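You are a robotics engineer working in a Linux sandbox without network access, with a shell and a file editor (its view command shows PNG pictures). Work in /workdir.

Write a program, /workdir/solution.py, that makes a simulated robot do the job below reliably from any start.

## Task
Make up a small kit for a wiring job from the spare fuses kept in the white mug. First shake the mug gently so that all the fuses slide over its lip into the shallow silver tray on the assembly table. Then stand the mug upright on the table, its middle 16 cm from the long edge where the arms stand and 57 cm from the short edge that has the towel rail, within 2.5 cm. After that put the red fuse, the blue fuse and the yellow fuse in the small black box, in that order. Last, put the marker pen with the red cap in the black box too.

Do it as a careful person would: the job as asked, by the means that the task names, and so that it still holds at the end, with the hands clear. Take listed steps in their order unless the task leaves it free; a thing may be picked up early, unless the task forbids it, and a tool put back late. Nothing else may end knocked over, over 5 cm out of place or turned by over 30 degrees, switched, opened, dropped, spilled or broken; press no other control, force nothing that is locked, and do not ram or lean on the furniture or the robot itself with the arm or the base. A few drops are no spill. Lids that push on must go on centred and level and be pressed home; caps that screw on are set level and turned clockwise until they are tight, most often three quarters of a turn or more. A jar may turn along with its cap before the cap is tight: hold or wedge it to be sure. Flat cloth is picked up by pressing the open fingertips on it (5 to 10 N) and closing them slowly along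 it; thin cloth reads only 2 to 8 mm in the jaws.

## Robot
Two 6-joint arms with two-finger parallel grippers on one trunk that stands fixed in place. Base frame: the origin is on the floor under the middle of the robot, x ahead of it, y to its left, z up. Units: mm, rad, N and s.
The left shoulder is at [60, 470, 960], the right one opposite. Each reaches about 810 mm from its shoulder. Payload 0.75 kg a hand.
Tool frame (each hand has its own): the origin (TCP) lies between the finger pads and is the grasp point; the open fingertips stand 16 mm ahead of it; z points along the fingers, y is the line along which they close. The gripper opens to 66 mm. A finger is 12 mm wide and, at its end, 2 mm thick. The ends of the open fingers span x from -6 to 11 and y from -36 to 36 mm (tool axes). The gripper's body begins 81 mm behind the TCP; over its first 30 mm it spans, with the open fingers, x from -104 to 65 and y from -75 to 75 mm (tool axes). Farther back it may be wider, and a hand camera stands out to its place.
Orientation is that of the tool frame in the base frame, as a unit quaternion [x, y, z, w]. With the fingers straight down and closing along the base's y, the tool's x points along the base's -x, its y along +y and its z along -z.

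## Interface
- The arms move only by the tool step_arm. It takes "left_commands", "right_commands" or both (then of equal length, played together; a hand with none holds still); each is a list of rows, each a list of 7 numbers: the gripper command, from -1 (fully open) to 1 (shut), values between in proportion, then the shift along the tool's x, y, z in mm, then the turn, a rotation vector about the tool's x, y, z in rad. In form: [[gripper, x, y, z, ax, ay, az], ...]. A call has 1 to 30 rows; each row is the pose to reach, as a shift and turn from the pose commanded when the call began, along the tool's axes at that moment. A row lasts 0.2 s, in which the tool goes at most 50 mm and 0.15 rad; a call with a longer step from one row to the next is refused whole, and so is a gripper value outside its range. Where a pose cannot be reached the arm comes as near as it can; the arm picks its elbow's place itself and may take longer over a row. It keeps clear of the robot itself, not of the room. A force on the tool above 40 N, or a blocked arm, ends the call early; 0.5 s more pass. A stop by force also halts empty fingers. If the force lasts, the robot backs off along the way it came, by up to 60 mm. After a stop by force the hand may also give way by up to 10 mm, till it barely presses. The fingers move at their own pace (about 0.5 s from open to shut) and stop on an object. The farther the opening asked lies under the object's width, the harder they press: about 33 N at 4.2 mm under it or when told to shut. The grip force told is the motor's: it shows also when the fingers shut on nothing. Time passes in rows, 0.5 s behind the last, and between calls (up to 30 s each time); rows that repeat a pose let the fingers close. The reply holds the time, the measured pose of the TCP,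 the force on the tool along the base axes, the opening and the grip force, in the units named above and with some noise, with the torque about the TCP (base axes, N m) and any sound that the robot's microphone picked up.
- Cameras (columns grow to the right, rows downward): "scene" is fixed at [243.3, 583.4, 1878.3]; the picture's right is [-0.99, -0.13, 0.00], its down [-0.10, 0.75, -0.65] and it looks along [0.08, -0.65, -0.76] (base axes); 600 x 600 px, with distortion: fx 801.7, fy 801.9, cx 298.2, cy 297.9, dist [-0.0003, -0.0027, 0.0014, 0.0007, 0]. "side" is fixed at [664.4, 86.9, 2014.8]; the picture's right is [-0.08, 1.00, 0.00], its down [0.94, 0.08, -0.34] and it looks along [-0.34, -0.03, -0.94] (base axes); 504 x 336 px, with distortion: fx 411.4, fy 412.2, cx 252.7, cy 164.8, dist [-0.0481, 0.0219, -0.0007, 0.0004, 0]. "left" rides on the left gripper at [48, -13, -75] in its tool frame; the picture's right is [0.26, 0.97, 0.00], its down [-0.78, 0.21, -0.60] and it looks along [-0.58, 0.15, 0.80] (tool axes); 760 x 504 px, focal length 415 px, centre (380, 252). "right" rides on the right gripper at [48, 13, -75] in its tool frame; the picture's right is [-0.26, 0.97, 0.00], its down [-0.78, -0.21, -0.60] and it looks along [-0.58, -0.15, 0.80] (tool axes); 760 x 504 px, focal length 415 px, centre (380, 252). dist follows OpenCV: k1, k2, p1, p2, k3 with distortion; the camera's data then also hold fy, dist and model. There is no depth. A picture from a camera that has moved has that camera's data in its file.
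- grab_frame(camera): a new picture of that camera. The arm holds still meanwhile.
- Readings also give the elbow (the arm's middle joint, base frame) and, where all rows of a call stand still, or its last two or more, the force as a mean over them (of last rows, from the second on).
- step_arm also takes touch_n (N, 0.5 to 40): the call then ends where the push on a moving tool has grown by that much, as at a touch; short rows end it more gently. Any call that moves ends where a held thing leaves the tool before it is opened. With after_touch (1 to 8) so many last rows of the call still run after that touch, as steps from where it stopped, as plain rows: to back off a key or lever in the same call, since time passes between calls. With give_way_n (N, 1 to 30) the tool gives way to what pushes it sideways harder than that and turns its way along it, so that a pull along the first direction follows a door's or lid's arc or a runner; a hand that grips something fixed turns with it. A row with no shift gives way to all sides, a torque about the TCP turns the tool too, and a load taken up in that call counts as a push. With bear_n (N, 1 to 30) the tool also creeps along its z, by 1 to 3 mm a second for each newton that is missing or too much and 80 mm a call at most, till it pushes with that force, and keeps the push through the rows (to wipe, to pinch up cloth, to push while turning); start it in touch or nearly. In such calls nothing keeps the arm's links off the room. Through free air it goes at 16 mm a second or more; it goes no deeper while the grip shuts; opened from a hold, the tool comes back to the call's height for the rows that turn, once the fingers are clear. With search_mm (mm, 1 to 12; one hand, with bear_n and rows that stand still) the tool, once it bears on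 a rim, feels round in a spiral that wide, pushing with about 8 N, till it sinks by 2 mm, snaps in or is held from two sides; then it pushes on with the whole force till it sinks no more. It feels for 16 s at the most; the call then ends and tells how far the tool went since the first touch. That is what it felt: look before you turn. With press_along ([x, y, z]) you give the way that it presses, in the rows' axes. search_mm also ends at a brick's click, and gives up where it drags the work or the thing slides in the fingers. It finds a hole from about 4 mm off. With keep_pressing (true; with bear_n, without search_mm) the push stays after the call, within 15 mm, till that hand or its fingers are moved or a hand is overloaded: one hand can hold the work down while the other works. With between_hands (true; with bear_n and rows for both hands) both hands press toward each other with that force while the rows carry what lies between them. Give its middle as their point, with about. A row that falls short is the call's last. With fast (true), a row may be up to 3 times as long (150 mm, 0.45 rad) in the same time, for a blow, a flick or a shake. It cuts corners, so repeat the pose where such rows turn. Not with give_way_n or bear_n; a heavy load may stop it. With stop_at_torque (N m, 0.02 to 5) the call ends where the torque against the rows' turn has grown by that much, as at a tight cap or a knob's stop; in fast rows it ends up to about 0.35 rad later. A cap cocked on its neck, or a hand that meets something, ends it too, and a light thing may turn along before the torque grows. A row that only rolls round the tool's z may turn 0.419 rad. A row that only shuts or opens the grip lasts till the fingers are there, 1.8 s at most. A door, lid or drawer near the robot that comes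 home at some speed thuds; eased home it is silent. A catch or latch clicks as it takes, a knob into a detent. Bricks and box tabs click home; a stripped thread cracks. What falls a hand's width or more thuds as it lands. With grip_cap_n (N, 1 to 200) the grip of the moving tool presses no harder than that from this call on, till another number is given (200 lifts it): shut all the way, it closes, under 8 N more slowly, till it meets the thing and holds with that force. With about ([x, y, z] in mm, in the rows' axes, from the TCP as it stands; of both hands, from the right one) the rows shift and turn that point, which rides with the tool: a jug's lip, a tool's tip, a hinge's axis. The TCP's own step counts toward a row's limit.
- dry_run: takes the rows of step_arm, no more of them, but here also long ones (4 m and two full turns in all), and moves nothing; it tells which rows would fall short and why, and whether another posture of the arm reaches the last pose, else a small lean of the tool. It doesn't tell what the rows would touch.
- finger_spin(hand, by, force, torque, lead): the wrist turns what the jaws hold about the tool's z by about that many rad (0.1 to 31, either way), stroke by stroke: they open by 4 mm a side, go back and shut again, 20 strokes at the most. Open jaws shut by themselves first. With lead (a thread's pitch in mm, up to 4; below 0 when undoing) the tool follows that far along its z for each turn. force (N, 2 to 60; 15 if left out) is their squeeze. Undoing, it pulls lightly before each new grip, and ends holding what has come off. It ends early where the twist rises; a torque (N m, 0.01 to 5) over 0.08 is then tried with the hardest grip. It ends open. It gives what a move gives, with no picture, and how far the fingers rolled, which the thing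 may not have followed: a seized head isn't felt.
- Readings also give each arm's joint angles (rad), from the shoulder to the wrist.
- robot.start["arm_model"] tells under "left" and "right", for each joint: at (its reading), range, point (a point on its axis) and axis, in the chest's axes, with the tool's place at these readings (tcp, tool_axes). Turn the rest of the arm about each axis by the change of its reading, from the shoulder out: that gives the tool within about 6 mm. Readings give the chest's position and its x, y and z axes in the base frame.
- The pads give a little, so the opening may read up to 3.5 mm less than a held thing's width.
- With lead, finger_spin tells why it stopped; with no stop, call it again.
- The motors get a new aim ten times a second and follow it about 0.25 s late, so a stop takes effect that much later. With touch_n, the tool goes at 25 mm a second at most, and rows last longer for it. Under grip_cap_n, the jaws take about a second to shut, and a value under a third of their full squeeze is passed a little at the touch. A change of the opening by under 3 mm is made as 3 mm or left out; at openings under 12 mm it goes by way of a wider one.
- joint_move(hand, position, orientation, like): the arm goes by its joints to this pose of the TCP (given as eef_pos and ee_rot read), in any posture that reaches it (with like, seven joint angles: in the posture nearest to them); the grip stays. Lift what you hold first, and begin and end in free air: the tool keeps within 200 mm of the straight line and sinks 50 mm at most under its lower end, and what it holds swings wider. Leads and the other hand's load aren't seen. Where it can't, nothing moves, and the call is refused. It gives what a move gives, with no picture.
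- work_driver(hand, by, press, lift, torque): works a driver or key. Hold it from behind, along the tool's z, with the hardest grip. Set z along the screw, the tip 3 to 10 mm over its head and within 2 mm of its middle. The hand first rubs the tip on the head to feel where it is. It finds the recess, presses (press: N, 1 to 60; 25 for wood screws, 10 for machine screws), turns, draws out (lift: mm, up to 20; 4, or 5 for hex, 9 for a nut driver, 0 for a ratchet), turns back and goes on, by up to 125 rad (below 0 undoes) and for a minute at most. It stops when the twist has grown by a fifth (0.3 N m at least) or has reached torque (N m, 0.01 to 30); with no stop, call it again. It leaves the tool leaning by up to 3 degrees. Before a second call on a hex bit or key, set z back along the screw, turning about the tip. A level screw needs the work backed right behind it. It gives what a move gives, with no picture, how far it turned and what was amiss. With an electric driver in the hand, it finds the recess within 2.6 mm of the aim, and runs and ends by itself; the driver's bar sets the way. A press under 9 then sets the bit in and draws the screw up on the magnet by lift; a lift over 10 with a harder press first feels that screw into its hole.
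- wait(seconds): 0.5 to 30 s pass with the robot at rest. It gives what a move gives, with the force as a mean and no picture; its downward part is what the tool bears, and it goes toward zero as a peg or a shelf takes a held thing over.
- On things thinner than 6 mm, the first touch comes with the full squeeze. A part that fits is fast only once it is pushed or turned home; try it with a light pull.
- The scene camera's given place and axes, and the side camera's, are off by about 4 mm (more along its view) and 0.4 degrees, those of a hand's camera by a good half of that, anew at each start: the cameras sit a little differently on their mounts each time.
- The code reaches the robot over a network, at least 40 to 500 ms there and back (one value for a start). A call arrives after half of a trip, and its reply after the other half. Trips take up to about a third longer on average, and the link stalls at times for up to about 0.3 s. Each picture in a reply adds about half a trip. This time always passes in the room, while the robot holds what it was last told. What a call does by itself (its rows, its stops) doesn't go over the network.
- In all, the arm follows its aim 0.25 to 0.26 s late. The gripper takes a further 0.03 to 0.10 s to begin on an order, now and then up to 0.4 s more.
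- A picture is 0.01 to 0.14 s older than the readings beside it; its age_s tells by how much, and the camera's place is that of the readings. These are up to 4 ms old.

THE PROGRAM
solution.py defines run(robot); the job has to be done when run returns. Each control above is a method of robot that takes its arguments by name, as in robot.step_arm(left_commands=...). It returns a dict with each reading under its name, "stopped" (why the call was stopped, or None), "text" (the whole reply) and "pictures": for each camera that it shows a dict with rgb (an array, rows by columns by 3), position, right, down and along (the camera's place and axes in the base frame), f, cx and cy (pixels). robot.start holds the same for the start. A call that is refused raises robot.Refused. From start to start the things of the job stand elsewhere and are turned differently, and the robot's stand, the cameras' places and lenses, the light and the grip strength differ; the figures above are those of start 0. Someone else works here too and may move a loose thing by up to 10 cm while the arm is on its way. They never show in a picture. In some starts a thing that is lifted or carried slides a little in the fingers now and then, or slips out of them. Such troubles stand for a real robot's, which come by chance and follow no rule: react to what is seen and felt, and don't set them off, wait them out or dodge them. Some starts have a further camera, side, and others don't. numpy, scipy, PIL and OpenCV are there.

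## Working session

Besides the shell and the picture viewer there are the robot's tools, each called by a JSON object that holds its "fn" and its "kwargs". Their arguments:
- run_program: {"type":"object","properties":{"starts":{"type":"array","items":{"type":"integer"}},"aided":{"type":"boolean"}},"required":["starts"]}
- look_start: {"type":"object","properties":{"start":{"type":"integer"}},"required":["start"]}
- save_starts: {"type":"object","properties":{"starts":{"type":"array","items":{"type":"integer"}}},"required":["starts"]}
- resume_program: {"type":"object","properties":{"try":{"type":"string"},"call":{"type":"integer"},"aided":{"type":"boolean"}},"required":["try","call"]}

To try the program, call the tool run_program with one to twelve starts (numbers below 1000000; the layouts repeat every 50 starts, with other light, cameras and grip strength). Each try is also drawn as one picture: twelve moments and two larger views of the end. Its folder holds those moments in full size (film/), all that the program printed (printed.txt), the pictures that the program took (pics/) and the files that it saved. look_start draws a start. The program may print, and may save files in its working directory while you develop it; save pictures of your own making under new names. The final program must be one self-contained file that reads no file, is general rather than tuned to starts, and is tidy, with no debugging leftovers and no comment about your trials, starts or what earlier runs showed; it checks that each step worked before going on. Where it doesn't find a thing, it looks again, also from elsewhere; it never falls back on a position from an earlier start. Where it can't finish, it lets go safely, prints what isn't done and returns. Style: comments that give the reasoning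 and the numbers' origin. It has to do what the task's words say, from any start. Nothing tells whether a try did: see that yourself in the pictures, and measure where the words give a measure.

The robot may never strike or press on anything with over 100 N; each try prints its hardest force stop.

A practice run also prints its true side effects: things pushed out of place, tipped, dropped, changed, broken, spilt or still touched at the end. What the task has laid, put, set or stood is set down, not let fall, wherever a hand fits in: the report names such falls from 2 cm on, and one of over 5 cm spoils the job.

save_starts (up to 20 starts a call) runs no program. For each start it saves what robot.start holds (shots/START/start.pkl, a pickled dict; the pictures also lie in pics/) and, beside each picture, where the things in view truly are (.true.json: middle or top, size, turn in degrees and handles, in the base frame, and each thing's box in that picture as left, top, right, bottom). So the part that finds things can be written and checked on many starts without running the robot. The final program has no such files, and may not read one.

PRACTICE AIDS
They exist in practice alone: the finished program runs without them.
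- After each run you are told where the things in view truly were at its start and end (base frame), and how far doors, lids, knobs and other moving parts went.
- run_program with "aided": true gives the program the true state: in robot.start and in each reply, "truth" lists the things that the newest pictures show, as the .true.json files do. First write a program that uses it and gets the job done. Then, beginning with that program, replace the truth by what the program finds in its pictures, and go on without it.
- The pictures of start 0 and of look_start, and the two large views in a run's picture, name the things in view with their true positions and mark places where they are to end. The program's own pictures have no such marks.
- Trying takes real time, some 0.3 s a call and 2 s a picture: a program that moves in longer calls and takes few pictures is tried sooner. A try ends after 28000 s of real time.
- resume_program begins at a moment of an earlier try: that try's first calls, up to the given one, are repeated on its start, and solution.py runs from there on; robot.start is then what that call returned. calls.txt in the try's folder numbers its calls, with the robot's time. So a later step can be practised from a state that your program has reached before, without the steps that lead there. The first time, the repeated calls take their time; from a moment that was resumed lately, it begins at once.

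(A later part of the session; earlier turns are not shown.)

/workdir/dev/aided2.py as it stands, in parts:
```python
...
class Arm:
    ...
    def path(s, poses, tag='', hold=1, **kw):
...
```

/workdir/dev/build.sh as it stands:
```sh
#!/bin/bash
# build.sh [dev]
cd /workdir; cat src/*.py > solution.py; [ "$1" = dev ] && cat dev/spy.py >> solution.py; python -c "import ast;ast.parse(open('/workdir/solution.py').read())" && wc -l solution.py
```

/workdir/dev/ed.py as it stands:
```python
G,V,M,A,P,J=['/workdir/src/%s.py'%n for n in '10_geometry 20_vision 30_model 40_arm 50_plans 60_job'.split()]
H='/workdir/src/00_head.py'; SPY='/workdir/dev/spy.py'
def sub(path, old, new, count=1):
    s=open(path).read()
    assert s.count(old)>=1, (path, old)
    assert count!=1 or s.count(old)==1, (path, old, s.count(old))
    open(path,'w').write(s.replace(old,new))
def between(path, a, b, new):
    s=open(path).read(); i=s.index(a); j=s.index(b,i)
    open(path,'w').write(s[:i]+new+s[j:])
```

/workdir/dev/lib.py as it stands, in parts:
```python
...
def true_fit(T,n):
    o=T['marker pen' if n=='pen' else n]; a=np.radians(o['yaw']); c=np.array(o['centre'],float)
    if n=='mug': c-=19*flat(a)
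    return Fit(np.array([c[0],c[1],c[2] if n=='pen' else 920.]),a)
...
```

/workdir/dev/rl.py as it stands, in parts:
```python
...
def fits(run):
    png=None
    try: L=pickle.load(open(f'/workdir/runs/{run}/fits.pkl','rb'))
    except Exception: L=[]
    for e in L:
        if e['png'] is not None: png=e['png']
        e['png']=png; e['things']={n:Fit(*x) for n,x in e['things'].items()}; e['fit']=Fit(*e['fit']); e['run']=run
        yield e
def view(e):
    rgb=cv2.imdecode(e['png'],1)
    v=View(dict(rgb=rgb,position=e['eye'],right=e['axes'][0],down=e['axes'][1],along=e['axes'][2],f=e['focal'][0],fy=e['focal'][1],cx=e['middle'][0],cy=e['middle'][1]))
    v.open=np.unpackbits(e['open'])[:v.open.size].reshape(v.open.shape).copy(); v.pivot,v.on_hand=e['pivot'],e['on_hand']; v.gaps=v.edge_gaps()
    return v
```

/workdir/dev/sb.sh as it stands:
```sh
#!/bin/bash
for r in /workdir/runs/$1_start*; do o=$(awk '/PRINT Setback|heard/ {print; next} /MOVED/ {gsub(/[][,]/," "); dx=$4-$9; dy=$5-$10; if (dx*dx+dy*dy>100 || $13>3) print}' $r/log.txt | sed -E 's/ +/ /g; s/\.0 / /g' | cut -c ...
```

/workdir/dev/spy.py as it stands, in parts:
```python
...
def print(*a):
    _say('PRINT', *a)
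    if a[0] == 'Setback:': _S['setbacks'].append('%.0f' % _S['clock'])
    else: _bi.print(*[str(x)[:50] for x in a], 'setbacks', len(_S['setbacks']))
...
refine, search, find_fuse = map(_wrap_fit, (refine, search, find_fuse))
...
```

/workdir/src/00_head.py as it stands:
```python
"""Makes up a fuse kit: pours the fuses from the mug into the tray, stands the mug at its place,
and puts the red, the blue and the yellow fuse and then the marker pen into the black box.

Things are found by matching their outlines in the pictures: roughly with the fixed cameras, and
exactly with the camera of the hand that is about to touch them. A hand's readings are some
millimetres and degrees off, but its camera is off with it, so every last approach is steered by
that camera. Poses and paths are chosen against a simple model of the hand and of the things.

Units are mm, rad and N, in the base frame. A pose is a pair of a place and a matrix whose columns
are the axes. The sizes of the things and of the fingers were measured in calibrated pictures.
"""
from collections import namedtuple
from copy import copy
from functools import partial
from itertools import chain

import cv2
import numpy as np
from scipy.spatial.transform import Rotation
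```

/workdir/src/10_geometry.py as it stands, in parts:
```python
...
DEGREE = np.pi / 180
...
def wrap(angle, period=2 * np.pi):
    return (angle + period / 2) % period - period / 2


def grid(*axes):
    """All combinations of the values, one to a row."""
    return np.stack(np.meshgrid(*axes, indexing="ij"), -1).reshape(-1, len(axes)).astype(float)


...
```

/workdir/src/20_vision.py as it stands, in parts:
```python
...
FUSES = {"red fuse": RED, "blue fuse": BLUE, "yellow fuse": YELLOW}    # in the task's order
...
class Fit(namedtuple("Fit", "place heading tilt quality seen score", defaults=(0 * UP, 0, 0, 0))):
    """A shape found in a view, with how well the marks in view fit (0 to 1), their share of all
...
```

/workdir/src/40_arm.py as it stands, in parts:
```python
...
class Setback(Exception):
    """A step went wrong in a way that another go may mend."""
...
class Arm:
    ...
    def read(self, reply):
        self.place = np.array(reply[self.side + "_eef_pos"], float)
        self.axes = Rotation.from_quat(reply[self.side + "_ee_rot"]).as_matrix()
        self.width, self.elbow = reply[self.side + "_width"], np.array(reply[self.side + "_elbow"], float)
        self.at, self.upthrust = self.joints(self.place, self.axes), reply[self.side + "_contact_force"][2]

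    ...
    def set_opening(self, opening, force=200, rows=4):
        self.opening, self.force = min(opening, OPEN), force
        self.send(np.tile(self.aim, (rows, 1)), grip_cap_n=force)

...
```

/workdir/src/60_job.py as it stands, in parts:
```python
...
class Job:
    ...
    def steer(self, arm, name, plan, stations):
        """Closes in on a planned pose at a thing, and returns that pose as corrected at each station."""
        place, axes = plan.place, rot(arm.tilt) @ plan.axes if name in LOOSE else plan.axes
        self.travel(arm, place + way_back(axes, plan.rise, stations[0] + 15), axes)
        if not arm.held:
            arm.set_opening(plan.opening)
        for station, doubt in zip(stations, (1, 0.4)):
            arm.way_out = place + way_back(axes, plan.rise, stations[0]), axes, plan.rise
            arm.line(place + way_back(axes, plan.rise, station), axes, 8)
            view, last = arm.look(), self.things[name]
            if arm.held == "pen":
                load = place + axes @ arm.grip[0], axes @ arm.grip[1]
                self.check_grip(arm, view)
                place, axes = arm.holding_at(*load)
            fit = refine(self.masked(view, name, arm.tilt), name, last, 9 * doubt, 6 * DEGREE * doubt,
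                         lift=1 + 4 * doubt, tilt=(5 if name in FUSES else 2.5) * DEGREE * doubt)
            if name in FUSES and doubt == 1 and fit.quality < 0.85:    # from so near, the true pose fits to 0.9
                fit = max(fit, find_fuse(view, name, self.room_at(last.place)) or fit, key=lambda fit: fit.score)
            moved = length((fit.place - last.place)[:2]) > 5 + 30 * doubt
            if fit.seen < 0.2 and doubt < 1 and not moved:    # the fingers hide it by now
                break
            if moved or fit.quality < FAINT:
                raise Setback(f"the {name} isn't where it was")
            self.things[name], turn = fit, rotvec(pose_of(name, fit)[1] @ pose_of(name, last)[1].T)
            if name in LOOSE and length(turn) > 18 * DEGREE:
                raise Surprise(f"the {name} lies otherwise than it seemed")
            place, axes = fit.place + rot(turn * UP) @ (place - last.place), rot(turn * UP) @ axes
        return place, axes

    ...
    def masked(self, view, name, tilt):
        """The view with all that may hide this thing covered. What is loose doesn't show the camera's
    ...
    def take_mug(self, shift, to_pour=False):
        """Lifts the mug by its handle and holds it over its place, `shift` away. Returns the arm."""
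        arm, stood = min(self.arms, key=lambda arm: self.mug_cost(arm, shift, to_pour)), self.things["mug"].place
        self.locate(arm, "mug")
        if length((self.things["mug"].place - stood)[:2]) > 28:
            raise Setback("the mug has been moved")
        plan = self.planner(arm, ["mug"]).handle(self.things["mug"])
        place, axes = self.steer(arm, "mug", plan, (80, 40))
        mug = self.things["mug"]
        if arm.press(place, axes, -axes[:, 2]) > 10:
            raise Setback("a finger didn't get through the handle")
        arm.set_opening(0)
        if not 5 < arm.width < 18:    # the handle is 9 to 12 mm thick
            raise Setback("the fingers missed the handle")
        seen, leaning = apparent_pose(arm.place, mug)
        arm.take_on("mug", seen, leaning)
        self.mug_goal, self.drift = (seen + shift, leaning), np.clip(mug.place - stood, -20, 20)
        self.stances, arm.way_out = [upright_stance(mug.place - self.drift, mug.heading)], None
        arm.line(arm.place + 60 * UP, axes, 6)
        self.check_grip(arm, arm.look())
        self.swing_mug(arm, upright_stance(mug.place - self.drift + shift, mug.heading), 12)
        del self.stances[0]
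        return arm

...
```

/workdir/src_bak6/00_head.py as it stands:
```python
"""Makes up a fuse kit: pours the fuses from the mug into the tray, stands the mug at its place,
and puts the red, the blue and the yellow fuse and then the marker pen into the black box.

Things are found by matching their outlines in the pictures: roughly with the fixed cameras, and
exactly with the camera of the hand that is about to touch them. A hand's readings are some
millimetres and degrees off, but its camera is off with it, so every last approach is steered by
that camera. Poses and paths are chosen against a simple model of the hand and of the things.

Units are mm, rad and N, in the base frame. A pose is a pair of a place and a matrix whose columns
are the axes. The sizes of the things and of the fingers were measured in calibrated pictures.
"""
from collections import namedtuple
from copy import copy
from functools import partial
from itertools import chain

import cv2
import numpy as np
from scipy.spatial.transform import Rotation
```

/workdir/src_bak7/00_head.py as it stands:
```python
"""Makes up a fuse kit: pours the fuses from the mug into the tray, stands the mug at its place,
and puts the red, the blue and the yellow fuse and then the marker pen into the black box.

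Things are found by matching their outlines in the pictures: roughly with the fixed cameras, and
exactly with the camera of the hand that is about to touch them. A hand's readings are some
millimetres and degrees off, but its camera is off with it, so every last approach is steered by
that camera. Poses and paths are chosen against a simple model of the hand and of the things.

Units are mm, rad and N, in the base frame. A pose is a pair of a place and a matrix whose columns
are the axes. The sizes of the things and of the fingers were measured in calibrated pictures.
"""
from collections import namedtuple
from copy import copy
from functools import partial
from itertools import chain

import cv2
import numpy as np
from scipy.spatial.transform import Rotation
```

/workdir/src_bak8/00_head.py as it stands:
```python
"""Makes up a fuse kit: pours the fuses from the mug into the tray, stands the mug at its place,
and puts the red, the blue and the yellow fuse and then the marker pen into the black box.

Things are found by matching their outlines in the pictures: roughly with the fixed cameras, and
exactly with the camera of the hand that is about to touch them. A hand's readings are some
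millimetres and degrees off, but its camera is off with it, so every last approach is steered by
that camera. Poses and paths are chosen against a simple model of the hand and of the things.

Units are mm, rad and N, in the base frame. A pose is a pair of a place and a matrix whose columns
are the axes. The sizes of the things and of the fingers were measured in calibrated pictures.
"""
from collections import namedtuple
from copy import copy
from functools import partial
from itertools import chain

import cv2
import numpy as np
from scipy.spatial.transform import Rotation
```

View /workdir/v/a.png

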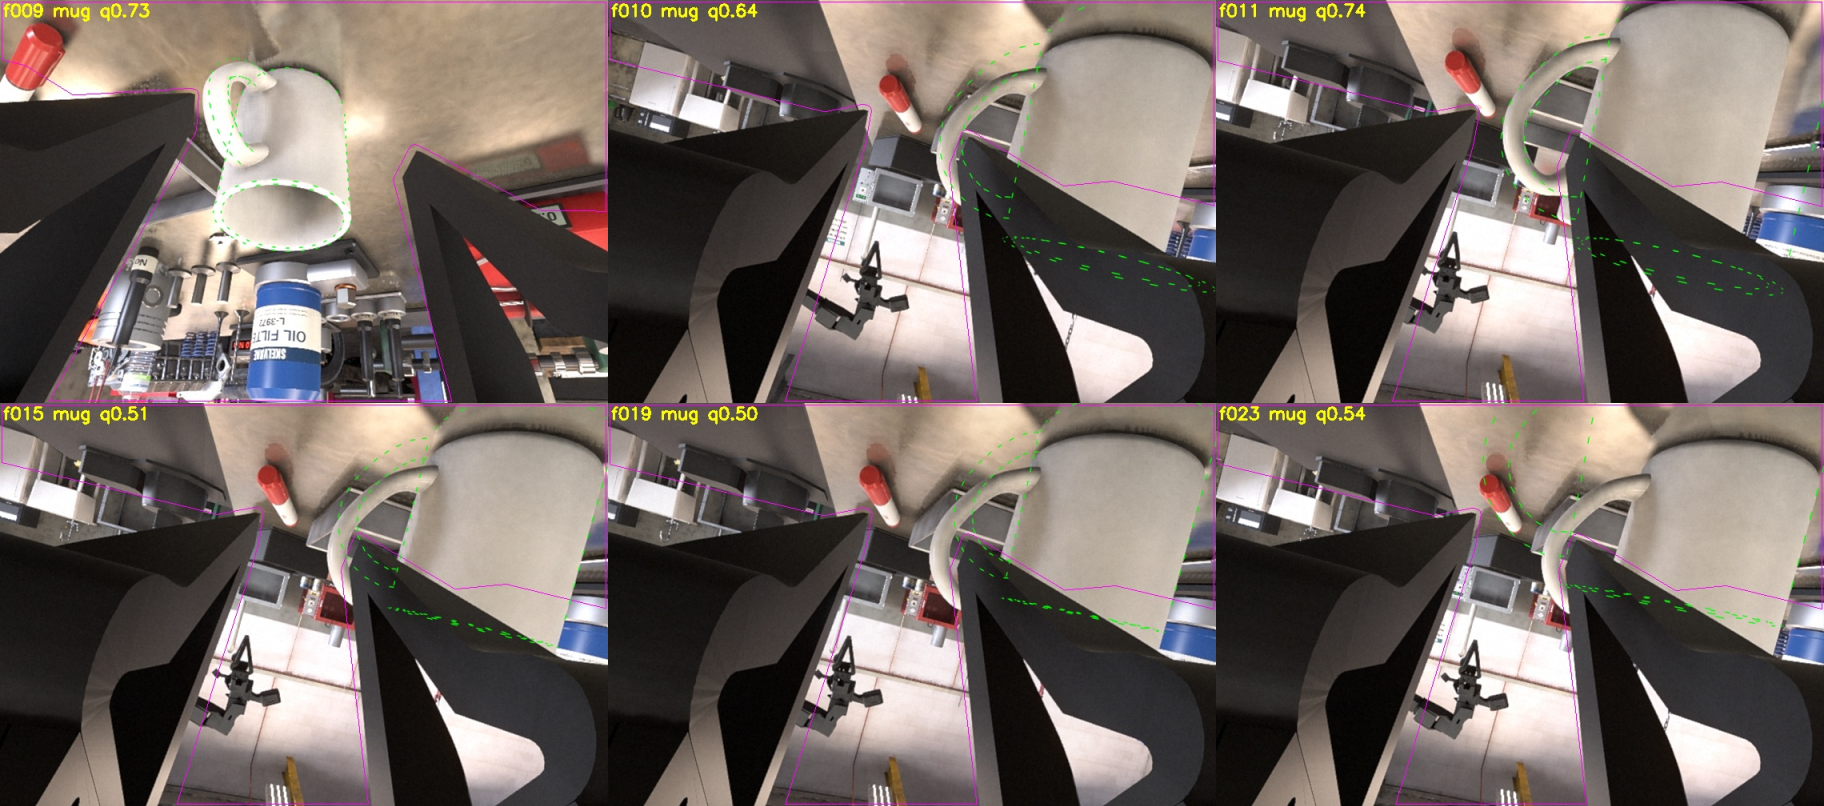

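```bash
cd /workdir && cat dev/rl.py; cat > dev/t_near.py <<'E'
import glob,re,sys,numpy as np
# how far the first near fit lies from the fit before it, by kind
out={}
for d in sorted(glob.glob('/workdir/runs/03*_start*')+glob.glob('/workdir/runs/02[89]_start*')):
    if not glob.glob(d+'/log.txt'): continue
    L=open(d+'/log.txt').read().split('\n'); last={}; fresh=False
    for l in L:
        if re.search(r' steer (left|right)',l): fresh=True
        m=re.search(r'#(\d+) (refine|search|find_fuse) (mug|tray|box|pen|\w+ fuse) \[([^\]]+)\].* q (\S+) seen (\S+)',l)
        if m:
            p=np.array(m.group(4).split(),float); n=m.group(3)
            if fresh and m.group(2)=='refine' and n in last:
                out.setdefault(n.split()[-1],[]).append((*(p-last[n]),float(m.group(5)),d.split('/')[-1],int(m.group(1)))); fresh=False
            last[n]=p
for n,v in out.items():
    a=np.array([x[:4] for x in v]); print(n,len(a),'|d| pct',np.percentile(np.hypot(a[:,0],a[:,1]),[50,90,98]).round(),'dz',np.percentile(a[:,2],[2,10,50,90,98]).round(),'q',np.percentile(a[:,3],[2,10,25,50]).round(2))
    print('   ',[(x[4],x[5],x[3]) for x in v if x[3]<(0.72 if n!='fuse' else 0.66)])
E
python dev/t_near.py
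```

```text
from lib import *
def fits(run):
    png=None
    try: L=pickle.load(open(f'/workdir/runs/{run}/fits.pkl','rb'))
    except Exception: L=[]
    for e in L:
        if e['png'] is not None: png=e['png']
        e['png']=png; e['things']={n:Fit(*x) for n,x in e['things'].items()}; e['fit']=Fit(*e['fit']); e['run']=run
        yield e
def view(e):
    rgb=cv2.imdecode(e['png'],1)
    v=View(dict(rgb=rgb,position=e['eye'],right=e['axes'][0],down=e['axes'][1],along=e['axes'][2],f=e['focal'][0],fy=e['focal'][1],cx=e['middle'][0],cy=e['middle'][1]))
    v.open=np.unpackbits(e['open'])[:v.open.size].reshape(v.open.shape).copy(); v.pivot,v.on_hand=e['pivot'],e['on_hand']; v.gaps=v.edge_gaps()
    return v
mug 102 |d| pct [ 9. 20. 29.] dz [-7. -4.  3. 16. 20.] q [0.51 0.79 0.82 0.86]
    [('034_start216', 10, 0.64), ('034_start216', 15, 0.51), ('034_start216', 19, 0.5), ('034_start216', 23, 0.54), ('034_start216', 27, 0.51)]
fuse 301 |d| pct [ 5. 11. 16.] dz [-8. -4.  1.  6. 10.] q [0.77 0.85 0.9  0.92]
    [('032_start143', 43, 0.4)]
box 215 |d| pct [ 3.  8. 12.] dz [-4. -2.  0.  2.  5.] q [0.89 0.93 0.95 0.96]
    []
pen 148 |d| pct [ 12. 275. 338.] dz [ -4.  -2.   4. 114. 118.] q [0.89 0.92 0.94 0.96]
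    [('034_start215', 75, 0.62)]
tray 40 |d| pct [ 5.  8. 14.] dz [-4. -3. -0.  4.  5.] q [0.89 0.91 0.93 0.94]
    []
```

```bash
cd /workdir && cat > dev/t_near2.py <<'E'
from rl import *
import re
runs=sorted(glob.glob('/workdir/runs/03[2-4]_start*'))[int(sys.argv[1])::2]
for d in runs:
    run=d.split('/')[-1]
    for e in fits(run):
        if e['name']=='mug' and e['f']=='refine' and e['args'][1]==9 and (e['fit'].quality<0.84):
            v=view(e); last=Fit(*e['args'][0]); t=time.process_time()
            old=e['fit']
            wide=refine(v,'mug',last,15,6*DEGREE,lift=15)
            tries=last.place+grid(*[range(-28,29,7)]*3)
            s=search(v,'mug',tries,np.full(len(tries),last.heading),last.tilt,slack=3,lift=15)
            new=refine(v,'mug',s,9,6*DEGREE,lift=5)
            tf=true_fit(e['T'],'mug')
            f=lambda x:'%s h%.0f q%.2f s%.3f'%(x.place-tf.place,np.degrees(wrap(x.heading-tf.heading)),x.quality,x.score)
            print(run[-9:],e['n'],'old',f(old),'| wide',f(wide),'| search',f(new),flush=True)
E
cd dev; export OMP_NUM_THREADS=1 OPENBLAS_NUM_THREADS=1; (python t_near2.py 0 > /tmp/a0 & python t_near2.py 1 > /tmp/a1; wait); cat /tmp/a0 /tmp/a1 | sed -E 's/ +/ /g'
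```

```text
_start138 10 old [-2.2 -1.3 0.8] h-1 q0.82 s0.723 | wide [-2. -1.7 1.1] h-2 q0.81 s0.723 | search [-3.1 -0.6 -3. ] h7 q0.82 s0.726
_start158 10 old [-1.8 -2.4 0.7] h3 q0.84 s0.730 | wide [-1.8 -2.1 0.6] h3 q0.84 s0.736 | search [-1.8 -2.3 0.6] h3 q0.84 s0.751
_start167 10 old [4.5 5. 8.1] h-2 q0.74 s0.674 | wide [4.5 4.9 8.4] h-2 q0.74 s0.684 | search [3.7 3.5 7.4] h12 q0.74 s0.685
_start104 14 old [-4. -2.4 -0.1] h4 q0.77 s0.698 | wide [-2.9 -4. 4.2] h3 q0.78 s0.706 | search [-2.9 -4.2 4.4] h3 q0.78 s0.711
_start208 10 old [-1.2 -2.5 3.7] h3 q0.75 s0.683 | wide [-0.9 -3.2 4.5] h3 q0.75 s0.689 | search [-2.2 -3. 4.9] h4 q0.76 s0.699
_start210 10 old [-0.4 -0.9 1.9] h9 q0.80 s0.699 | wide [-0.4 -0.8 2.1] h8 q0.79 s0.705 | search [-1.6 0.3 1.3] h16 q0.81 s0.726
_start144 10 old [15.4 10.3 18.4] h5 q0.83 s0.682 | wide [15.4 10.3 18.3] h5 q0.84 s0.709 | search [15.7 9.7 19.3] h5 q0.83 s0.727
_start161 10 old [-3.8 -2.4 2.5] h-0 q0.83 s0.721 | wide [-3.6 -3.1 4. ] h-0 q0.83 s0.727 | search [-3.9 -2.9 1.4] h5 q0.83 s0.727
_start103 10 old [0.1 0.6 0.1] h6 q0.82 s0.713 | wide [ 2.6 -2.5 8.2] h2 q0.85 s0.725 | search [ 1.7 -1.4 4.1] h4 q0.83 s0.727
_start138 10 old [-1.9 -1. 0.3] h2 q0.81 s0.722 | wide [-1.9 -1.2 0.3] h1 q0.81 s0.723 | search [-5.2 1.3 -2.5] h13 q0.81 s0.725
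_start177 10 old [-2. -1.9 3.7] h3 q0.81 s0.706 | wide [-1.8 -2.5 4.7] h3 q0.80 s0.710 | search [-2.1 -0.9 3.9] h5 q0.81 s0.724
_start214 10 old [-2.8 2.4 -3.3] h7 q0.82 s0.714 | wide [-2.8 2.4 -3.1] h-1 q0.84 s0.725 | search [-2.8 2.6 -3.5] h-1 q0.85 s0.738
_start216 10 old [10.1 27.8 20.6] h1 q0.64 s0.586 | wide [11.9 3.8 22.3] h-1 q0.87 s0.708 | search [12. 3.3 23.9] h4 q0.87 s0.732
_start216 15 old [14.1 2. 4.9] h-0 q0.51 s0.578 | wide [11.3 4.9 22.2] h-2 q0.89 s0.716 | search [12. 3.9 20.5] h6 q0.89 s0.738
_start216 19 old [21.6 -4.3 0.2] h-2 q0.50 s0.576 | wide [11.2 5. 20.5] h-2 q0.90 s0.723 | search [11.4 4.7 20.9] h-2 q0.90 s0.745
_start216 23 old [-20.4 36.5 -1.8] h-6 q0.54 s0.589 | wide [12.2 3.9 23.8] h-2 q0.88 s0.713 | search [11.7 4.3 19.4] h1 q0.90 s0.747
_start216 27 old [21. -4.1 1.1] h-5 q0.51 s0.574 | wide [11.7 4.4 21.9] h-1 q0.92 s0.732 | search [11.7 4.4 22. ] h-1 q0.92 s0.752
```

```bash
cd /workdir && python - <<'E'
import sys; sys.path.insert(0,'/workdir/dev')
from ed import *
sub(J,"""            fit = refine(self.masked(view, name, arm.tilt), name, last, 9 * doubt, 6 * DEGREE * doubt,
                         lift=1 + 4 * doubt, tilt=(5 if name in FUSES else 2.5) * DEGREE * doubt)
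""","""            # The hand's error changes with its posture, and most where it turns sideways for the mug.
            shift, lift = (15, 15) if name == "mug" and doubt == 1 else (9 * doubt, 1 + 4 * doubt)
            fit = refine(self.masked(view, name, arm.tilt), name, last, shift, 6 * DEGREE * doubt, lift,
                         tilt=(5 if name in FUSES else 2.5) * DEGREE * doubt)
""")
sub(J,"""        arm.set_opening(0)
        height = np.ptp(""","""        arm.set_opening(0)
        if arm.width > 2:
            raise Setback(f"the fingers shut on something over the {name}")
        height = np.ptp(""")
E
dev/build.sh dev
```

```text
1635 solution.py
```

{"fn": "run_program", "kwargs": {"starts": [266,219,220,221,222,223,224,225,226,229,230,231], "aided": true}}

```text
start 266: the program ran to its end; ended at 704 s after 301 calls; force stops 0; side effects: none; picture: runs/035_start266/film.png
truly, at the start (base frame, mm): mug middle [362.0, 180.0, 967.0], turned -180.0 degrees; parts tray middle [380.0, 10.0, 935.0], turned -90.0 degrees; assembly table top [632.0, -173.0, 920.0], turned -90.0 degrees; fuse middle [382.0, 168.0, 931.0], turned -90.0 degrees; parts tray middle [316.0, -262.0, 947.0], turned 69.0 degrees; fuse middle [382.0, 193.0, 936.0], turned -90.0 degrees; fuse middle [382.0, 195.0, 943.0], turned -98.0 degrees; marker pen middle [283.0, 14.0, 929.0], turned 104.0 degrees; sponge middle [535.0, -350.0, 936.0]; spanner middle [525.0, 70.0, 923.0], turned -86.0 degrees; radiator cap middle [520.0, 485.0, 935.0], turned -10.0 degrees; piston middle [620.0, -230.0, 972.0], turned -70.0 degrees
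truly, at the end (base frame, mm): mug middle [366.0, 170.0, 967.0], turned -170.0 degrees; parts tray middle [378.0, 16.0, 935.0], turned -89.0 degrees; assembly table top [632.0, -173.0, 920.0], turned -90.0 degrees; fuse middle [344.0, -277.0, 928.0], turned -124.0 degrees; parts tray middle [318.0, -262.0, 947.0], turned 69.0 degrees; fuse middle [309.0, -262.0, 928.0], turned -20.0 degrees; fuse middle [324.0, -227.0, 928.0], turned -21.0 degrees; marker pen middle [321.0, -264.0, 940.0], turned 29.0 degrees; radiator cap middle [520.0, 485.0, 935.0], turned -10.0 degrees; cap tester pump handle middle [606.0, 570.0, 1063.0], turned to -0.0 degrees (shut 0.0, open 35.0); sponge middle [535.0, -350.0, 936.0]; cap tester bleed button middle [584.0, 614.0, 941.0], slid to -0.0 (shut 0.0, open 6.0); radiator cap middle [670.0, 485.0, 935.0], turned 10.0 degrees; piston middle [620.0, -230.0, 972.0], turned -70.0 degrees
truly, parts that move: cap tester pump handle turns from 0 (shut) to 35 (open) degrees: -0 at the start, -0 to -0 on the way, -0 at the end; cap tester bleed button slides from 0 (shut) to 6 (open) mm: -0 at the start, -0 to -0 on the way, -0 at the end; cap tester clamp turns from -80 (shut) to 0 (open) degrees: -80 at the start, -80 to -80 on the way, -80 at the end; ring filer crank turns from 0 (shut) to 360 (open) degrees: 0 at the start, 0 to 0 on the way, 0 at the end
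All done. setbacks 1
RESULT mug axis [ 4.7 -6.7] cpu 146 setbacks 1

start 219: the program ran to its end; ended at 523 s after 240 calls; force stops 0; side effects: none; picture: runs/035_start219/film.png
truly, at the start (base frame, mm): mug middle [462.0, 80.0, 967.0], turned -180.0 degrees; parts tray middle [479.0, -67.0, 935.0], turned 80.0 degrees; assembly table top [732.0, -272.0, 920.0], turned -90.0 degrees; fuse middle [482.0, 68.0, 931.0], turned -90.0 degrees; parts tray middle [483.0, -317.0, 947.0], turned -81.0 degrees; fuse middle [482.0, 93.0, 936.0], turned -90.0 degrees; fuse middle [482.0, 95.0, 943.0], turned -98.0 degrees; marker pen middle [342.0, -201.0, 929.0], turned -87.0 degrees; radiator cap middle [620.0, 385.0, 935.0], turned -10.0 degrees; sponge middle [635.0, -450.0, 936.0]; cap tester pump handle middle [706.0, 470.0, 1063.0], turned to -0.0 degrees (shut 0.0, open 35.0); cap tester bleed button middle [684.0, 514.0, 941.0], slid to -0.0 (shut 0.0, open 6.0); fuel injector middle [625.0, -220.0, 995.0], turned -90.0 degrees
truly, at the end (base frame, mm): mug middle [466.0, 78.0, 967.0], turned -176.0 degrees; parts tray middle [478.0, -65.0, 935.0], turned 81.0 degrees; assembly table top [732.0, -272.0, 920.0], turned -90.0 degrees; fuse middle [491.0, -312.0, 928.0], turned 93.0 degrees; parts tray middle [486.0, -315.0, 947.0], turned -81.0 degrees; fuse middle [486.0, -348.0, 928.0], turned 2.0 degrees; fuse middle [479.0, -277.0, 928.0], turned -177.0 degrees; marker pen middle [485.0, -316.0, 940.0], turned -38.0 degrees; sponge middle [635.0, -450.0, 936.0]; radiator cap middle [620.0, 385.0, 935.0], turned -10.0 degrees; cap tester pump handle middle [706.0, 470.0, 1063.0], turned to -0.0 degrees (shut 0.0, open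 35.0); fuel injector middle [625.0, -220.0, 995.0], turned -90.0 degrees; cap tester bleed button middle [684.0, 514.0, 941.0], slid to -0.0 (shut 0.0, open 6.0)
truly, parts that move: cap tester pump handle turns from 0 (shut) to 35 (open) degrees: -0 at the start, -0 to -0 on the way, -0 at the end; cap tester bleed button slides from 0 (shut) to 6 (open) mm: -0 at the start, -0 to -0 on the way, -0 at the end; ring filer crank turns from 0 (shut) to 360 (open) degrees: 0 at the start, 0 to 0 on the way, 0 at the end
All done. setbacks 0
RESULT mug axis [ 5.  -1.7] cpu 100 setbacks 0

start 220: the program ran to its end; ended at 606 s after 289 calls; force stops 0; side effects: none; picture: runs/035_start220/film.png
truly, at the start (base frame, mm): mug middle [362.0, 130.0, 967.0], turned -180.0 degrees; parts tray middle [430.0, -10.0, 935.0], turned -86.0 degrees; assembly table top [632.0, -223.0, 920.0], turned -90.0 degrees; fuse middle [382.0, 118.0, 931.0], turned -90.0 degrees; parts tray middle [361.0, -321.0, 947.0], turned 5.0 degrees; fuse middle [382.0, 143.0, 936.0], turned -90.0 degrees; fuse middle [382.0, 145.0, 943.0], turned -98.0 degrees; marker pen middle [263.0, 22.0, 929.0], turned 100.0 degrees; sponge middle [535.0, -400.0, 936.0]; spanner middle [525.0, 20.0, 923.0], turned -86.0 degrees; fuel injector middle [525.0, -170.0, 995.0], turned -90.0 degrees; piston middle [620.0, -280.0, 972.0], turned -70.0 degrees; radiator cap middle [520.0, 435.0, 935.0], turned -10.0 degrees; test port plug middle [650.0, 75.0, 973.0], turned -90.0 degrees; fitted oil filter middle [650.0, -10.0, 1028.0], turned -90.0 degrees
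truly, at the end (base frame, mm): mug middle [367.0, 117.0, 967.0], turned -160.0 degrees; parts tray middle [431.0, -9.0, 935.0], turned -86.0 degrees; assembly table top [632.0, -223.0, 920.0], turned -90.0 degrees; fuse middle [384.0, -305.0, 928.0], turned -80.0 degrees; parts tray middle [364.0, -318.0, 947.0], turned 5.0 degrees; fuse middle [347.0, -319.0, 928.0], turned 13.0 degrees; fuse middle [389.0, -350.0, 928.0], turned -154.0 degrees; marker pen middle [372.0, -317.0, 941.0], turned 51.0 degrees; radiator cap middle [520.0, 435.0, 935.0], turned -10.0 degrees; cap tester pump handle middle [606.0, 520.0, 1063.0], turned to -0.0 degrees (shut 0.0, open 35.0); sponge middle [535.0, -400.0, 936.0]; cap tester bleed button middle [584.0, 564.0, 941.0], slid to -0.0 (shut 0.0, open 6.0); fuel injector middle [525.0, -170.0, 995.0], turned -90.0 degrees; piston middle [620.0, -280.0, 972.0], turned -70.0 degrees; radiator cap middle [670.0, 435.0, 935.0], turned 10.0 degrees
truly, parts that move: cap tester pump handle turns from 0 (shut) to 35 (open) degrees: -0 at the start, -0 to -0 on the way, -0 at the end; cap tester bleed button slides from 0 (shut) to 6 (open) mm: -0 at the start, -0 to -0 on the way, -0 at the end; ring filer crank turns from 0 (shut) to 360 (open) degrees: 0 at the start, 0 to 0 on the way, 0 at the end
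All done. setbacks 1
RESULT mug axis [ 4.9 -6.5] cpu 131 setbacks 1

start 221: the program ran to its end; ended at 530 s after 246 calls; force stops 0; side effects: none; picture: runs/035_start221/film.png
truly, at the start (base frame, mm): mug middle [412.0, 130.0, 967.0], turned -180.0 degrees; parts tray middle [439.0, -65.0, 935.0], turned -88.0 degrees; assembly table top [682.0, -223.0, 920.0], turned -90.0 degrees; fuse middle [432.0, 118.0, 931.0], turned -90.0 degrees; parts tray middle [421.0, -260.0, 947.0], turned -4.0 degrees; fuse middle [432.0, 145.0, 943.0], turned -98.0 degrees; marker pen middle [317.0, -14.0, 929.0], turned -99.0 degrees; sponge middle [585.0, -400.0, 936.0]; spanner middle [575.0, 20.0, 923.0], turned -86.0 degrees; fuel injector middle [575.0, -170.0, 995.0], turned -90.0 degrees; radiator cap middle [570.0, 435.0, 935.0], turned -10.0 degrees
truly, at the end (base frame, mm): mug middle [415.0, 126.0, 967.0], turned -176.0 degrees; parts tray middle [433.0, -63.0, 935.0], turned -87.0 degrees; assembly table top [682.0, -223.0, 920.0], turned -90.0 degrees; fuse middle [418.0, -247.0, 928.0], turned -133.0 degrees; parts tray middle [420.0, -252.0, 947.0], turned -3.0 degrees; fuse middle [439.0, -272.0, 928.0], turned 139.0 degrees; fuse middle [456.0, -233.0, 928.0], turned -60.0 degrees; marker pen middle [422.0, -249.0, 941.0], turned -138.0 degrees; sponge middle [585.0, -400.0, 936.0]; fuel injector middle [575.0, -170.0, 995.0], turned -90.0 degrees
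truly, parts that move: cap tester pump handle turns from 0 (shut) to 35 (open) degrees: -0 at the start, -0 to -0 on the way, -0 at the end; cap tester bleed button slides from 0 (shut) to 6 (open) mm: -0 at the start, -0 to -0 on the way, -0 at the end; ring filer crank turns from 0 (shut) to 360 (open) degrees: 0 at the start, 0 to 0 on the way, 0 at the end
All done. setbacks 0
RESULT mug axis [ 4.  -2.7] cpu 96 setbacks 0

start 222: the program ran to its end; ended at 543 s after 275 calls; force stops 0; side effects: none; picture: runs/035_start222/film.png
truly, at the start (base frame, mm): mug middle [412.0, 130.0, 967.0], turned -180.0 degrees; parts tray middle [449.0, -18.0, 935.0], turned 67.0 degrees; fuse middle [432.0, 118.0, 931.0], turned -90.0 degrees; parts tray middle [337.0, -212.0, 947.0], turned 90.0 degrees; fuse middle [432.0, 143.0, 936.0], turned -90.0 degrees; fuse middle [432.0, 145.0, 943.0], turned -98.0 degrees; marker pen middle [292.0, -20.0, 929.0], turned 74.0 degrees; sponge middle [585.0, -400.0, 936.0]; spanner middle [575.0, 20.0, 923.0], turned -86.0 degrees; fuel injector middle [575.0, -170.0, 995.0], turned -90.0 degrees
truly, at the end (base frame, mm): mug middle [417.0, 124.0, 967.0], turned -170.0 degrees; parts tray middle [452.0, -15.0, 935.0], turned 68.0 degrees; fuse middle [347.0, -214.0, 928.0], turned -1.0 degrees; parts tray middle [337.0, -210.0, 947.0], turned 90.0 degrees; fuse middle [337.0, -172.0, 928.0], turned -1.0 degrees; fuse middle [314.0, -214.0, 928.0], turned 89.0 degrees; marker pen middle [334.0, -211.0, 940.0], turned -46.0 degrees; radiator cap middle [570.0, 435.0, 935.0], turned -10.0 degrees; sponge middle [585.0, -400.0, 936.0]; cap tester pump handle middle [656.0, 520.0, 1063.0], turned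 to -0.0 degrees (shut 0.0, open 35.0); cap tester bleed button middle [634.0, 564.0, 941.0], slid to -0.0 (shut 0.0, open 6.0); fuel injector middle [575.0, -170.0, 995.0], turned -90.0 degrees
truly, parts that move: cap tester pump handle turns from 0 (shut) to 35 (open) degrees: -0 at the start, -0 to -0 on the way, -0 at the end; cap tester bleed button slides from 0 (shut) to 6 (open) mm: -0 at the start, -0 to -0 on the way, -0 at the end; ring filer crank turns from 0 (shut) to 360 (open) degrees: 0 at the start, 0 to 0 on the way, 0 at the end
All done. setbacks 0
RESULT mug axis [ 5.7 -2.7] cpu 118 setbacks 0

start 223: the program ran to its end; ended at 531 s after 268 calls; force stops 0; side effects: none; picture: runs/035_start223/film.png
truly, at the start (base frame, mm): mug middle [462.0, 130.0, 967.0], turned -180.0 degrees; parts tray middle [486.0, -21.0, 935.0], turned -131.0 degrees; assembly table top [732.0, -223.0, 920.0], turned -90.0 degrees; fuse middle [482.0, 118.0, 931.0], turned -90.0 degrees; parts tray middle [394.0, -325.0, 947.0], turned -74.0 degrees; fuse middle [482.0, 145.0, 943.0], turned -98.0 degrees; marker pen middle [351.0, -25.0, 929.0], turned 76.0 degrees; sponge middle [635.0, -400.0, 936.0]
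truly, at the end (base frame, mm): mug middle [468.0, 120.0, 967.0], turned -175.0 degrees; parts tray middle [488.0, -16.0, 935.0], turned -131.0 degrees; assembly table top [732.0, -223.0, 920.0], turned -90.0 degrees; fuse middle [403.0, -321.0, 928.0], turned -37.0 degrees; parts tray middle [397.0, -324.0, 947.0], turned -74.0 degrees; fuse middle [395.0, -368.0, 928.0], turned 99.0 degrees; fuse middle [363.0, -322.0, 928.0], turned -68.0 degrees; marker pen middle [399.0, -326.0, 941.0], turned 63.0 degrees; sponge middle [635.0, -400.0, 936.0]
truly, parts that move: cap tester pump handle turns from 0 (shut) to 35 (open) degrees: -0 at the start, -0 to -0 on the way, -0 at the end; cap tester bleed button slides from 0 (shut) to 6 (open) mm: -0 at the start, -0 to -0 on the way, -0 at the end; ring filer crank turns from 0 (shut) to 360 (open) degrees: 0 at the start, 0 to 0 on the way, 0 at the end
All done. setbacks 0
RESULT mug axis [ 6.9 -8.3] cpu 125 setbacks 0

start 224: the program ran to its end; ended at 446 s after 233 calls; force stops 0; side effects: none; picture: runs/035_start224/film.png
truly, at the start (base frame, mm): mug middle [362.0, 180.0, 967.0], turned -180.0 degrees; parts tray middle [413.0, -85.0, 935.0], turned -86.0 degrees; assembly table top [632.0, -173.0, 920.0], turned -90.0 degrees; fuse middle [382.0, 168.0, 931.0], turned -90.0 degrees; parts tray middle [332.0, -273.0, 947.0], turned 127.0 degrees; fuse middle [382.0, 193.0, 936.0], turned -90.0 degrees; fuse middle [382.0, 195.0, 943.0], turned -98.0 degrees; marker pen middle [266.0, 52.0, 929.0], turned -76.0 degrees; sponge middle [535.0, -350.0, 936.0]; spanner middle [525.0, 70.0, 923.0], turned -86.0 degrees; fitted oil filter middle [650.0, 40.0, 1028.0], turned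 -90.0 degrees; test port plug middle [650.0, 125.0, 973.0], turned -90.0 degrees; fuel injector middle [525.0, -120.0, 995.0], turned -90.0 degrees; piston middle [620.0, -230.0, 972.0], turned -70.0 degrees; radiator cap middle [520.0, 485.0, 935.0], turned -10.0 degrees
truly, at the end (base frame, mm): mug middle [369.0, 174.0, 967.0], turned -171.0 degrees; parts tray middle [418.0, -83.0, 935.0], turned -86.0 degrees; assembly table top [632.0, -173.0, 920.0], turned -90.0 degrees; fuse middle [326.0, -265.0, 928.0], turned -148.0 degrees; parts tray middle [330.0, -273.0, 947.0], turned 127.0 degrees; fuse middle [351.0, -300.0, 928.0], turned 34.0 degrees; fuse middle [298.0, -285.0, 928.0], turned -57.0 degrees; marker pen middle [336.0, -273.0, 941.0], turned -93.0 degrees; radiator cap middle [520.0, 485.0, 935.0], turned -10.0 degrees; cap tester pump handle middle [606.0, 570.0, 1063.0], turned to -0.0 degrees (shut 0.0, open 35.0); sponge middle [535.0, -350.0, 936.0]; cap tester bleed button middle [584.0, 614.0, 941.0], slid to -0.0 (shut 0.0, open 6.0); radiator cap middle [670.0, 485.0, 935.0], turned 10.0 degrees; piston middle [620.0, -230.0, 972.0], turned -70.0 degrees
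truly, parts that move: cap tester pump handle turns from 0 (shut) to 35 (open) degrees: -0 at the start, -0 to -0 on the way, -0 at the end; cap tester bleed button slides from 0 (shut) to 6 (open) mm: -0 at the start, -0 to -0 on the way, -0 at the end; ring filer crank turns from 0 (shut) to 360 (open) degrees: 0 at the start, 0 to 0 on the way, 0 at the end
All done. setbacks 0
RESULT mug axis [ 7.8 -3. ] cpu 97 setbacks 0

start 225: the program ran to its end; ended at 457 s after 240 calls; force stops 0; side effects: none; picture: runs/035_start225/film.png
truly, at the start (base frame, mm): mug middle [462.0, 80.0, 967.0], turned -180.0 degrees; parts tray middle [496.0, -81.0, 935.0], turned -170.0 degrees; assembly table top [732.0, -272.0, 920.0], turned -90.0 degrees; fuse middle [482.0, 68.0, 931.0], turned -90.0 degrees; parts tray middle [489.0, -282.0, 947.0], turned -30.0 degrees; fuse middle [482.0, 93.0, 936.0], turned -90.0 degrees; fuse middle [482.0, 95.0, 943.0], turned -98.0 degrees; marker pen middle [345.0, -116.0, 929.0], turned -68.0 degrees; fuel injector middle [625.0, -220.0, 995.0], turned -90.0 degrees
truly, at the end (base frame, mm): mug middle [470.0, 91.0, 967.0], turned 139.0 degrees; parts tray middle [492.0, -73.0, 935.0], turned -170.0 degrees; assembly table top [732.0, -272.0, 920.0], turned -90.0 degrees; fuse middle [488.0, -291.0, 928.0], turned 142.0 degrees; parts tray middle [489.0, -285.0, 947.0], turned -29.0 degrees; fuse middle [475.0, -249.0, 928.0], turned -158.0 degrees; fuse middle [528.0, -268.0, 928.0], turned 161.0 degrees; marker pen middle [490.0, -281.0, 941.0], turned -72.0 degrees; sponge middle [635.0, -450.0, 936.0]; fuel injector middle [625.0, -220.0, 995.0], turned -90.0 degrees
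truly, parts that move: cap tester pump handle turns from 0 (shut) to 35 (open) degrees: -0 at the start, -0 to -0 on the way, -0 at the end; cap tester bleed button slides from 0 (shut) to 6 (open) mm: -0 at the start, -0 to -0 on the way, -0 at the end
All done. setbacks 0
RESULT mug axis [ 4.3 -2.5] cpu 98 setbacks 0

start 226: the program ran to its end; ended at 470 s after 244 calls; force stops 0; side effects: none; picture: runs/035_start226/film.png
truly, at the start (base frame, mm): mug middle [362.0, 180.0, 967.0], turned -180.0 degrees; parts tray middle [389.0, 13.0, 935.0], turned 69.0 degrees; assembly table top [632.0, -173.0, 920.0], turned -90.0 degrees; fuse middle [382.0, 168.0, 931.0], turned -90.0 degrees; parts tray middle [385.0, -188.0, 947.0], turned 141.0 degrees; fuse middle [382.0, 193.0, 936.0], turned -90.0 degrees; fuse middle [382.0, 195.0, 943.0], turned -98.0 degrees; marker pen middle [263.0, -8.0, 929.0], turned -109.0 degrees; sponge middle [535.0, -350.0, 936.0]; spanner middle [525.0, 70.0, 923.0], turned -86.0 degrees; piston middle [620.0, -230.0, 972.0], turned -70.0 degrees; radiator cap middle [520.0, 485.0, 935.0], turned -10.0 degrees
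truly, at the end (base frame, mm): mug middle [359.0, 178.0, 967.0], turned -156.0 degrees; parts tray middle [390.0, 17.0, 935.0], turned 69.0 degrees; assembly table top [632.0, -173.0, 920.0], turned -90.0 degrees; fuse middle [409.0, -204.0, 928.0], turned -126.0 degrees; parts tray middle [385.0, -190.0, 947.0], turned 141.0 degrees; fuse middle [375.0, -187.0, 928.0], turned 145.0 degrees; fuse middle [390.0, -158.0, 928.0], turned 55.0 degrees; marker pen middle [389.0, -193.0, 941.0], turned -176.0 degrees; radiator cap middle [520.0, 485.0, 935.0], turned -10.0 degrees; cap tester pump handle middle [606.0, 570.0, 1063.0], turned to -0.0 degrees (shut 0.0, open 35.0); sponge middle [535.0, -350.0, 936.0]; cap tester bleed button middle [584.0, 614.0, 941.0], slid to -0.0 (shut 0.0, open 6.0); radiator cap middle [670.0, 485.0, 935.0], turned 10.0 degrees; piston middle [620.0, -230.0, 972.0], turned -70.0 degrees
truly, parts that move: cap tester pump handle turns from 0 (shut) to 35 (open) degrees: -0 at the start, -0 to -0 on the way, -0 at the end; cap tester bleed button slides from 0 (shut) to 6 (open) mm: -0 at the start, -0 to -0 on the way, -0 at the end; ring filer crank turns from 0 (shut) to 360 (open) degrees: 0 at the start, 0 to 0 on the way, 0 at the end
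All done. setbacks 0
RESULT mug axis [-3.6  5.7] cpu 96 setbacks 0

start 229: the program ran to its end; ended at 570 s after 272 calls; force stops 0; side effects: none; picture: runs/035_start229/film.png
truly, at the start (base frame, mm): mug middle [412.0, 80.0, 967.0], turned -180.0 degrees; parts tray middle [425.0, -65.0, 935.0], turned 71.0 degrees; assembly table top [682.0, -272.0, 920.0], turned -90.0 degrees; fuse middle [432.0, 68.0, 931.0], turned -90.0 degrees; parts tray middle [393.0, -351.0, 947.0], turned -59.0 degrees; fuse middle [432.0, 95.0, 943.0], turned -98.0 degrees; marker pen middle [320.0, -100.0, 929.0], turned -90.0 degrees; cap tester pump handle middle [656.0, 470.0, 1063.0], turned to -0.0 degrees (shut 0.0, open 35.0); radiator cap middle [570.0, 385.0, 935.0], turned -10.0 degrees; fuel injector middle [575.0, -220.0, 995.0], turned -90.0 degrees; cap tester bleed button middle [634.0, 514.0, 941.0], slid to -0.0 (shut 0.0, open 6.0); spanner middle [575.0, -30.0, 923.0], turned -86.0 degrees
truly, at the end (base frame, mm): mug middle [417.0, 78.0, 967.0], turned -173.0 degrees; parts tray middle [425.0, -63.0, 935.0], turned 71.0 degrees; assembly table top [682.0, -272.0, 920.0], turned -90.0 degrees; fuse middle [418.0, -349.0, 928.0], turned 22.0 degrees; parts tray middle [398.0, -341.0, 947.0], turned -60.0 degrees; fuse middle [377.0, -302.0, 928.0], turned 124.0 degrees; fuse middle [407.0, -338.0, 936.0], turned -68.0 degrees; marker pen middle [403.0, -337.0, 948.0], turned -99.0 degrees; sponge middle [585.0, -450.0, 936.0]; radiator cap middle [570.0, 385.0, 935.0], turned -10.0 degrees; cap tester pump handle middle [656.0, 470.0, 1063.0], turned to -0.0 degrees (shut 0.0, open 35.0); cap tester bleed button middle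 [634.0, 514.0, 941.0], slid to -0.0 (shut 0.0, open 6.0); fuel injector middle [575.0, -220.0, 995.0], turned -90.0 degrees; piston middle [670.0, -330.0, 972.0], turned -70.0 degrees
truly, parts that move: cap tester pump handle turns from 0 (shut) to 35 (open) degrees: -0 at the start, -0 to -0 on the way, -0 at the end; cap tester bleed button slides from 0 (shut) to 6 (open) mm: -0 at the start, -0 to -0 on the way, -0 at the end; ring filer crank turns from 0 (shut) to 360 (open) degrees: 0 at the start, 0 to 0 on the way, 0 at the end
All done. setbacks 0
RESULT mug axis [ 5.9 -0.7] cpu 133 setbacks 0

start 230: the program ran to its end; ended at 608 s after 255 calls; force stops 0; side effects: none; picture: runs/035_start230/film.png
truly, at the start (base frame, mm): mug middle [462.0, 130.0, 967.0], turned -180.0 degrees; parts tray middle [496.0, -25.0, 935.0], turned 174.0 degrees; assembly table top [732.0, -223.0, 920.0], turned -90.0 degrees; fuse middle [482.0, 118.0, 931.0], turned -90.0 degrees; parts tray middle [433.0, -213.0, 947.0], turned -87.0 degrees; fuse middle [482.0, 145.0, 943.0], turned -98.0 degrees; marker pen middle [360.0, -7.0, 929.0], turned -97.0 degrees; radiator cap middle [620.0, 435.0, 935.0], turned -10.0 degrees; sponge middle [635.0, -400.0, 936.0]; cap tester pump handle middle [706.0, 520.0, 1063.0], turned to -0.0 degrees (shut 0.0, open 35.0)
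truly, at the end (base frame, mm): mug middle [464.0, 120.0, 967.0], turned -165.0 degrees; parts tray middle [498.0, -23.0, 935.0], turned 174.0 degrees; assembly table top [732.0, -223.0, 920.0], turned -90.0 degrees; fuse middle [455.0, -212.0, 928.0], turned -85.0 degrees; parts tray middle [435.0, -212.0, 947.0], turned -87.0 degrees; fuse middle [411.0, -185.0, 928.0], turned -38.0 degrees; fuse middle [426.0, -241.0, 928.0], turned -11.0 degrees; marker pen middle [429.0, -209.0, 941.0], turned -47.0 degrees; radiator cap middle [620.0, 435.0, 935.0], turned -10.0 degrees; sponge middle [635.0, -400.0, 936.0]; cap tester pump handle middle [706.0, 520.0, 1063.0], turned to -0.0 degrees (shut 0.0, open 35.0)
truly, parts that move: cap tester pump handle turns from 0 (shut) to 35 (open) degrees: -0 at the start, -0 to -0 on the way, -0 at the end; cap tester bleed button slides from 0 (shut) to 6 (open) mm: -0 at the start, -0 to -0 on the way, -0 at the end; ring filer crank turns from 0 (shut) to 360 (open) degrees: 0 at the start, 0 to 0 on the way, 0 at the end
All done. setbacks 1
RESULT mug axis [ 2.4 -5.1] cpu 115 setbacks 1

start 231: the program ran to its end; ended at 803 s after 396 calls; force stops 0; side effects: none; picture: runs/035_start231/film.png
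truly, at the start (base frame, mm): mug middle [462.0, 80.0, 967.0], turned 180.0 degrees; parts tray middle [495.0, -46.0, 935.0], turned -3.0 degrees; assembly table top [732.0, -273.0, 920.0], turned -90.0 degrees; fuse middle [482.0, 68.0, 931.0], turned -90.0 degrees; parts tray middle [443.0, -386.0, 947.0], turned -3.0 degrees; fuse middle [482.0, 92.0, 936.0], turned -90.0 degrees; fuse middle [482.0, 95.0, 943.0], turned -98.0 degrees; marker pen middle [359.0, -191.0, 929.0], turned -66.0 degrees; radiator cap middle [620.0, 385.0, 935.0], turned -10.0 degrees; cap tester pump handle middle [706.0, 470.0, 1063.0], turned to -0.0 degrees (shut 0.0, open 35.0); fuel injector middle [625.0, -220.0, 995.0], turned -90.0 degrees
truly, at the end (base frame, mm): mug middle [465.0, 92.0, 967.0], turned 154.0 degrees; parts tray middle [488.0, -56.0, 935.0], turned -5.0 degrees; assembly table top [732.0, -273.0, 920.0], turned -90.0 degrees; fuse middle [444.0, -396.0, 928.0], turned 172.0 degrees; parts tray middle [443.0, -395.0, 947.0], turned -6.0 degrees; fuse middle [459.0, -363.0, 928.0], turned 171.0 degrees; fuse middle [470.0, -428.0, 928.0], turned 42.0 degrees; marker pen middle [437.0, -394.0, 941.0], turned -140.0 degrees; sponge middle [635.0, -450.0, 936.0]; radiator cap middle [620.0, 385.0, 935.0], turned -10.0 degrees; fuel injector middle [625.0, -220.0, 995.0], turned -90.0 degrees
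truly, parts that move: cap tester pump handle turns from 0 (shut) to 35 (open) degrees: -0 at the start, -0 to -0 on the way, -0 at the end; cap tester bleed button slides from 0 (shut) to 6 (open) mm: -0 at the start, -0 to -0 on the way, -0 at the end; ring filer crank turns from 0 (shut) to 360 (open) degrees: 0 at the start, 0 to 0 on the way, 0 at the end
All done. setbacks 2
RESULT mug axis [2.1 3.7] cpu 175 setbacks 2
```

```bash
cd /workdir && dev/sb.sh 035; python dev/t_land.py 'runs/03[45]_start*' 2>&1 | tail -28
```

```text
== 035_start220
 258.2 PRINT Setback: the fingers didn't close on the blue fuse alone
== 035_start230
 482 MOVED pen 360 -7 929 -97 -> 373 78 929 -97 0
 482 PRINT Setback: the pen isn't where it was
== 035_start231
 260.7 MOVED tray 493 -46 935 -3 -> 455 -86 935 -4 0
 382.9 PRINT Setback: a finger landed beside the blue fuse on something else
 439.2 PRINT Setback: a finger landed beside the blue fuse on something else
 680.7 MOVED box 444 -384 947 -3 -> 443 -395 947 -6 0
 798.4 MOVED tray 458 -85 935 -4 -> 488 -56 935 -5 0
== 035_start266
 197.9 PRINT Setback: the fingers didn't close on the red fuse alone
 521.7 MOVED pen 283 14 929 104 -> 264 104 929 104 0
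Traceback (most recent call last):
  File "/workdir/dev/t_land.py", line 6, in <module>
    for l in open(f):
             ~~~~^^^
IsADirectoryError: [Errno 21] Is a directory: 'runs/034_start143'
```

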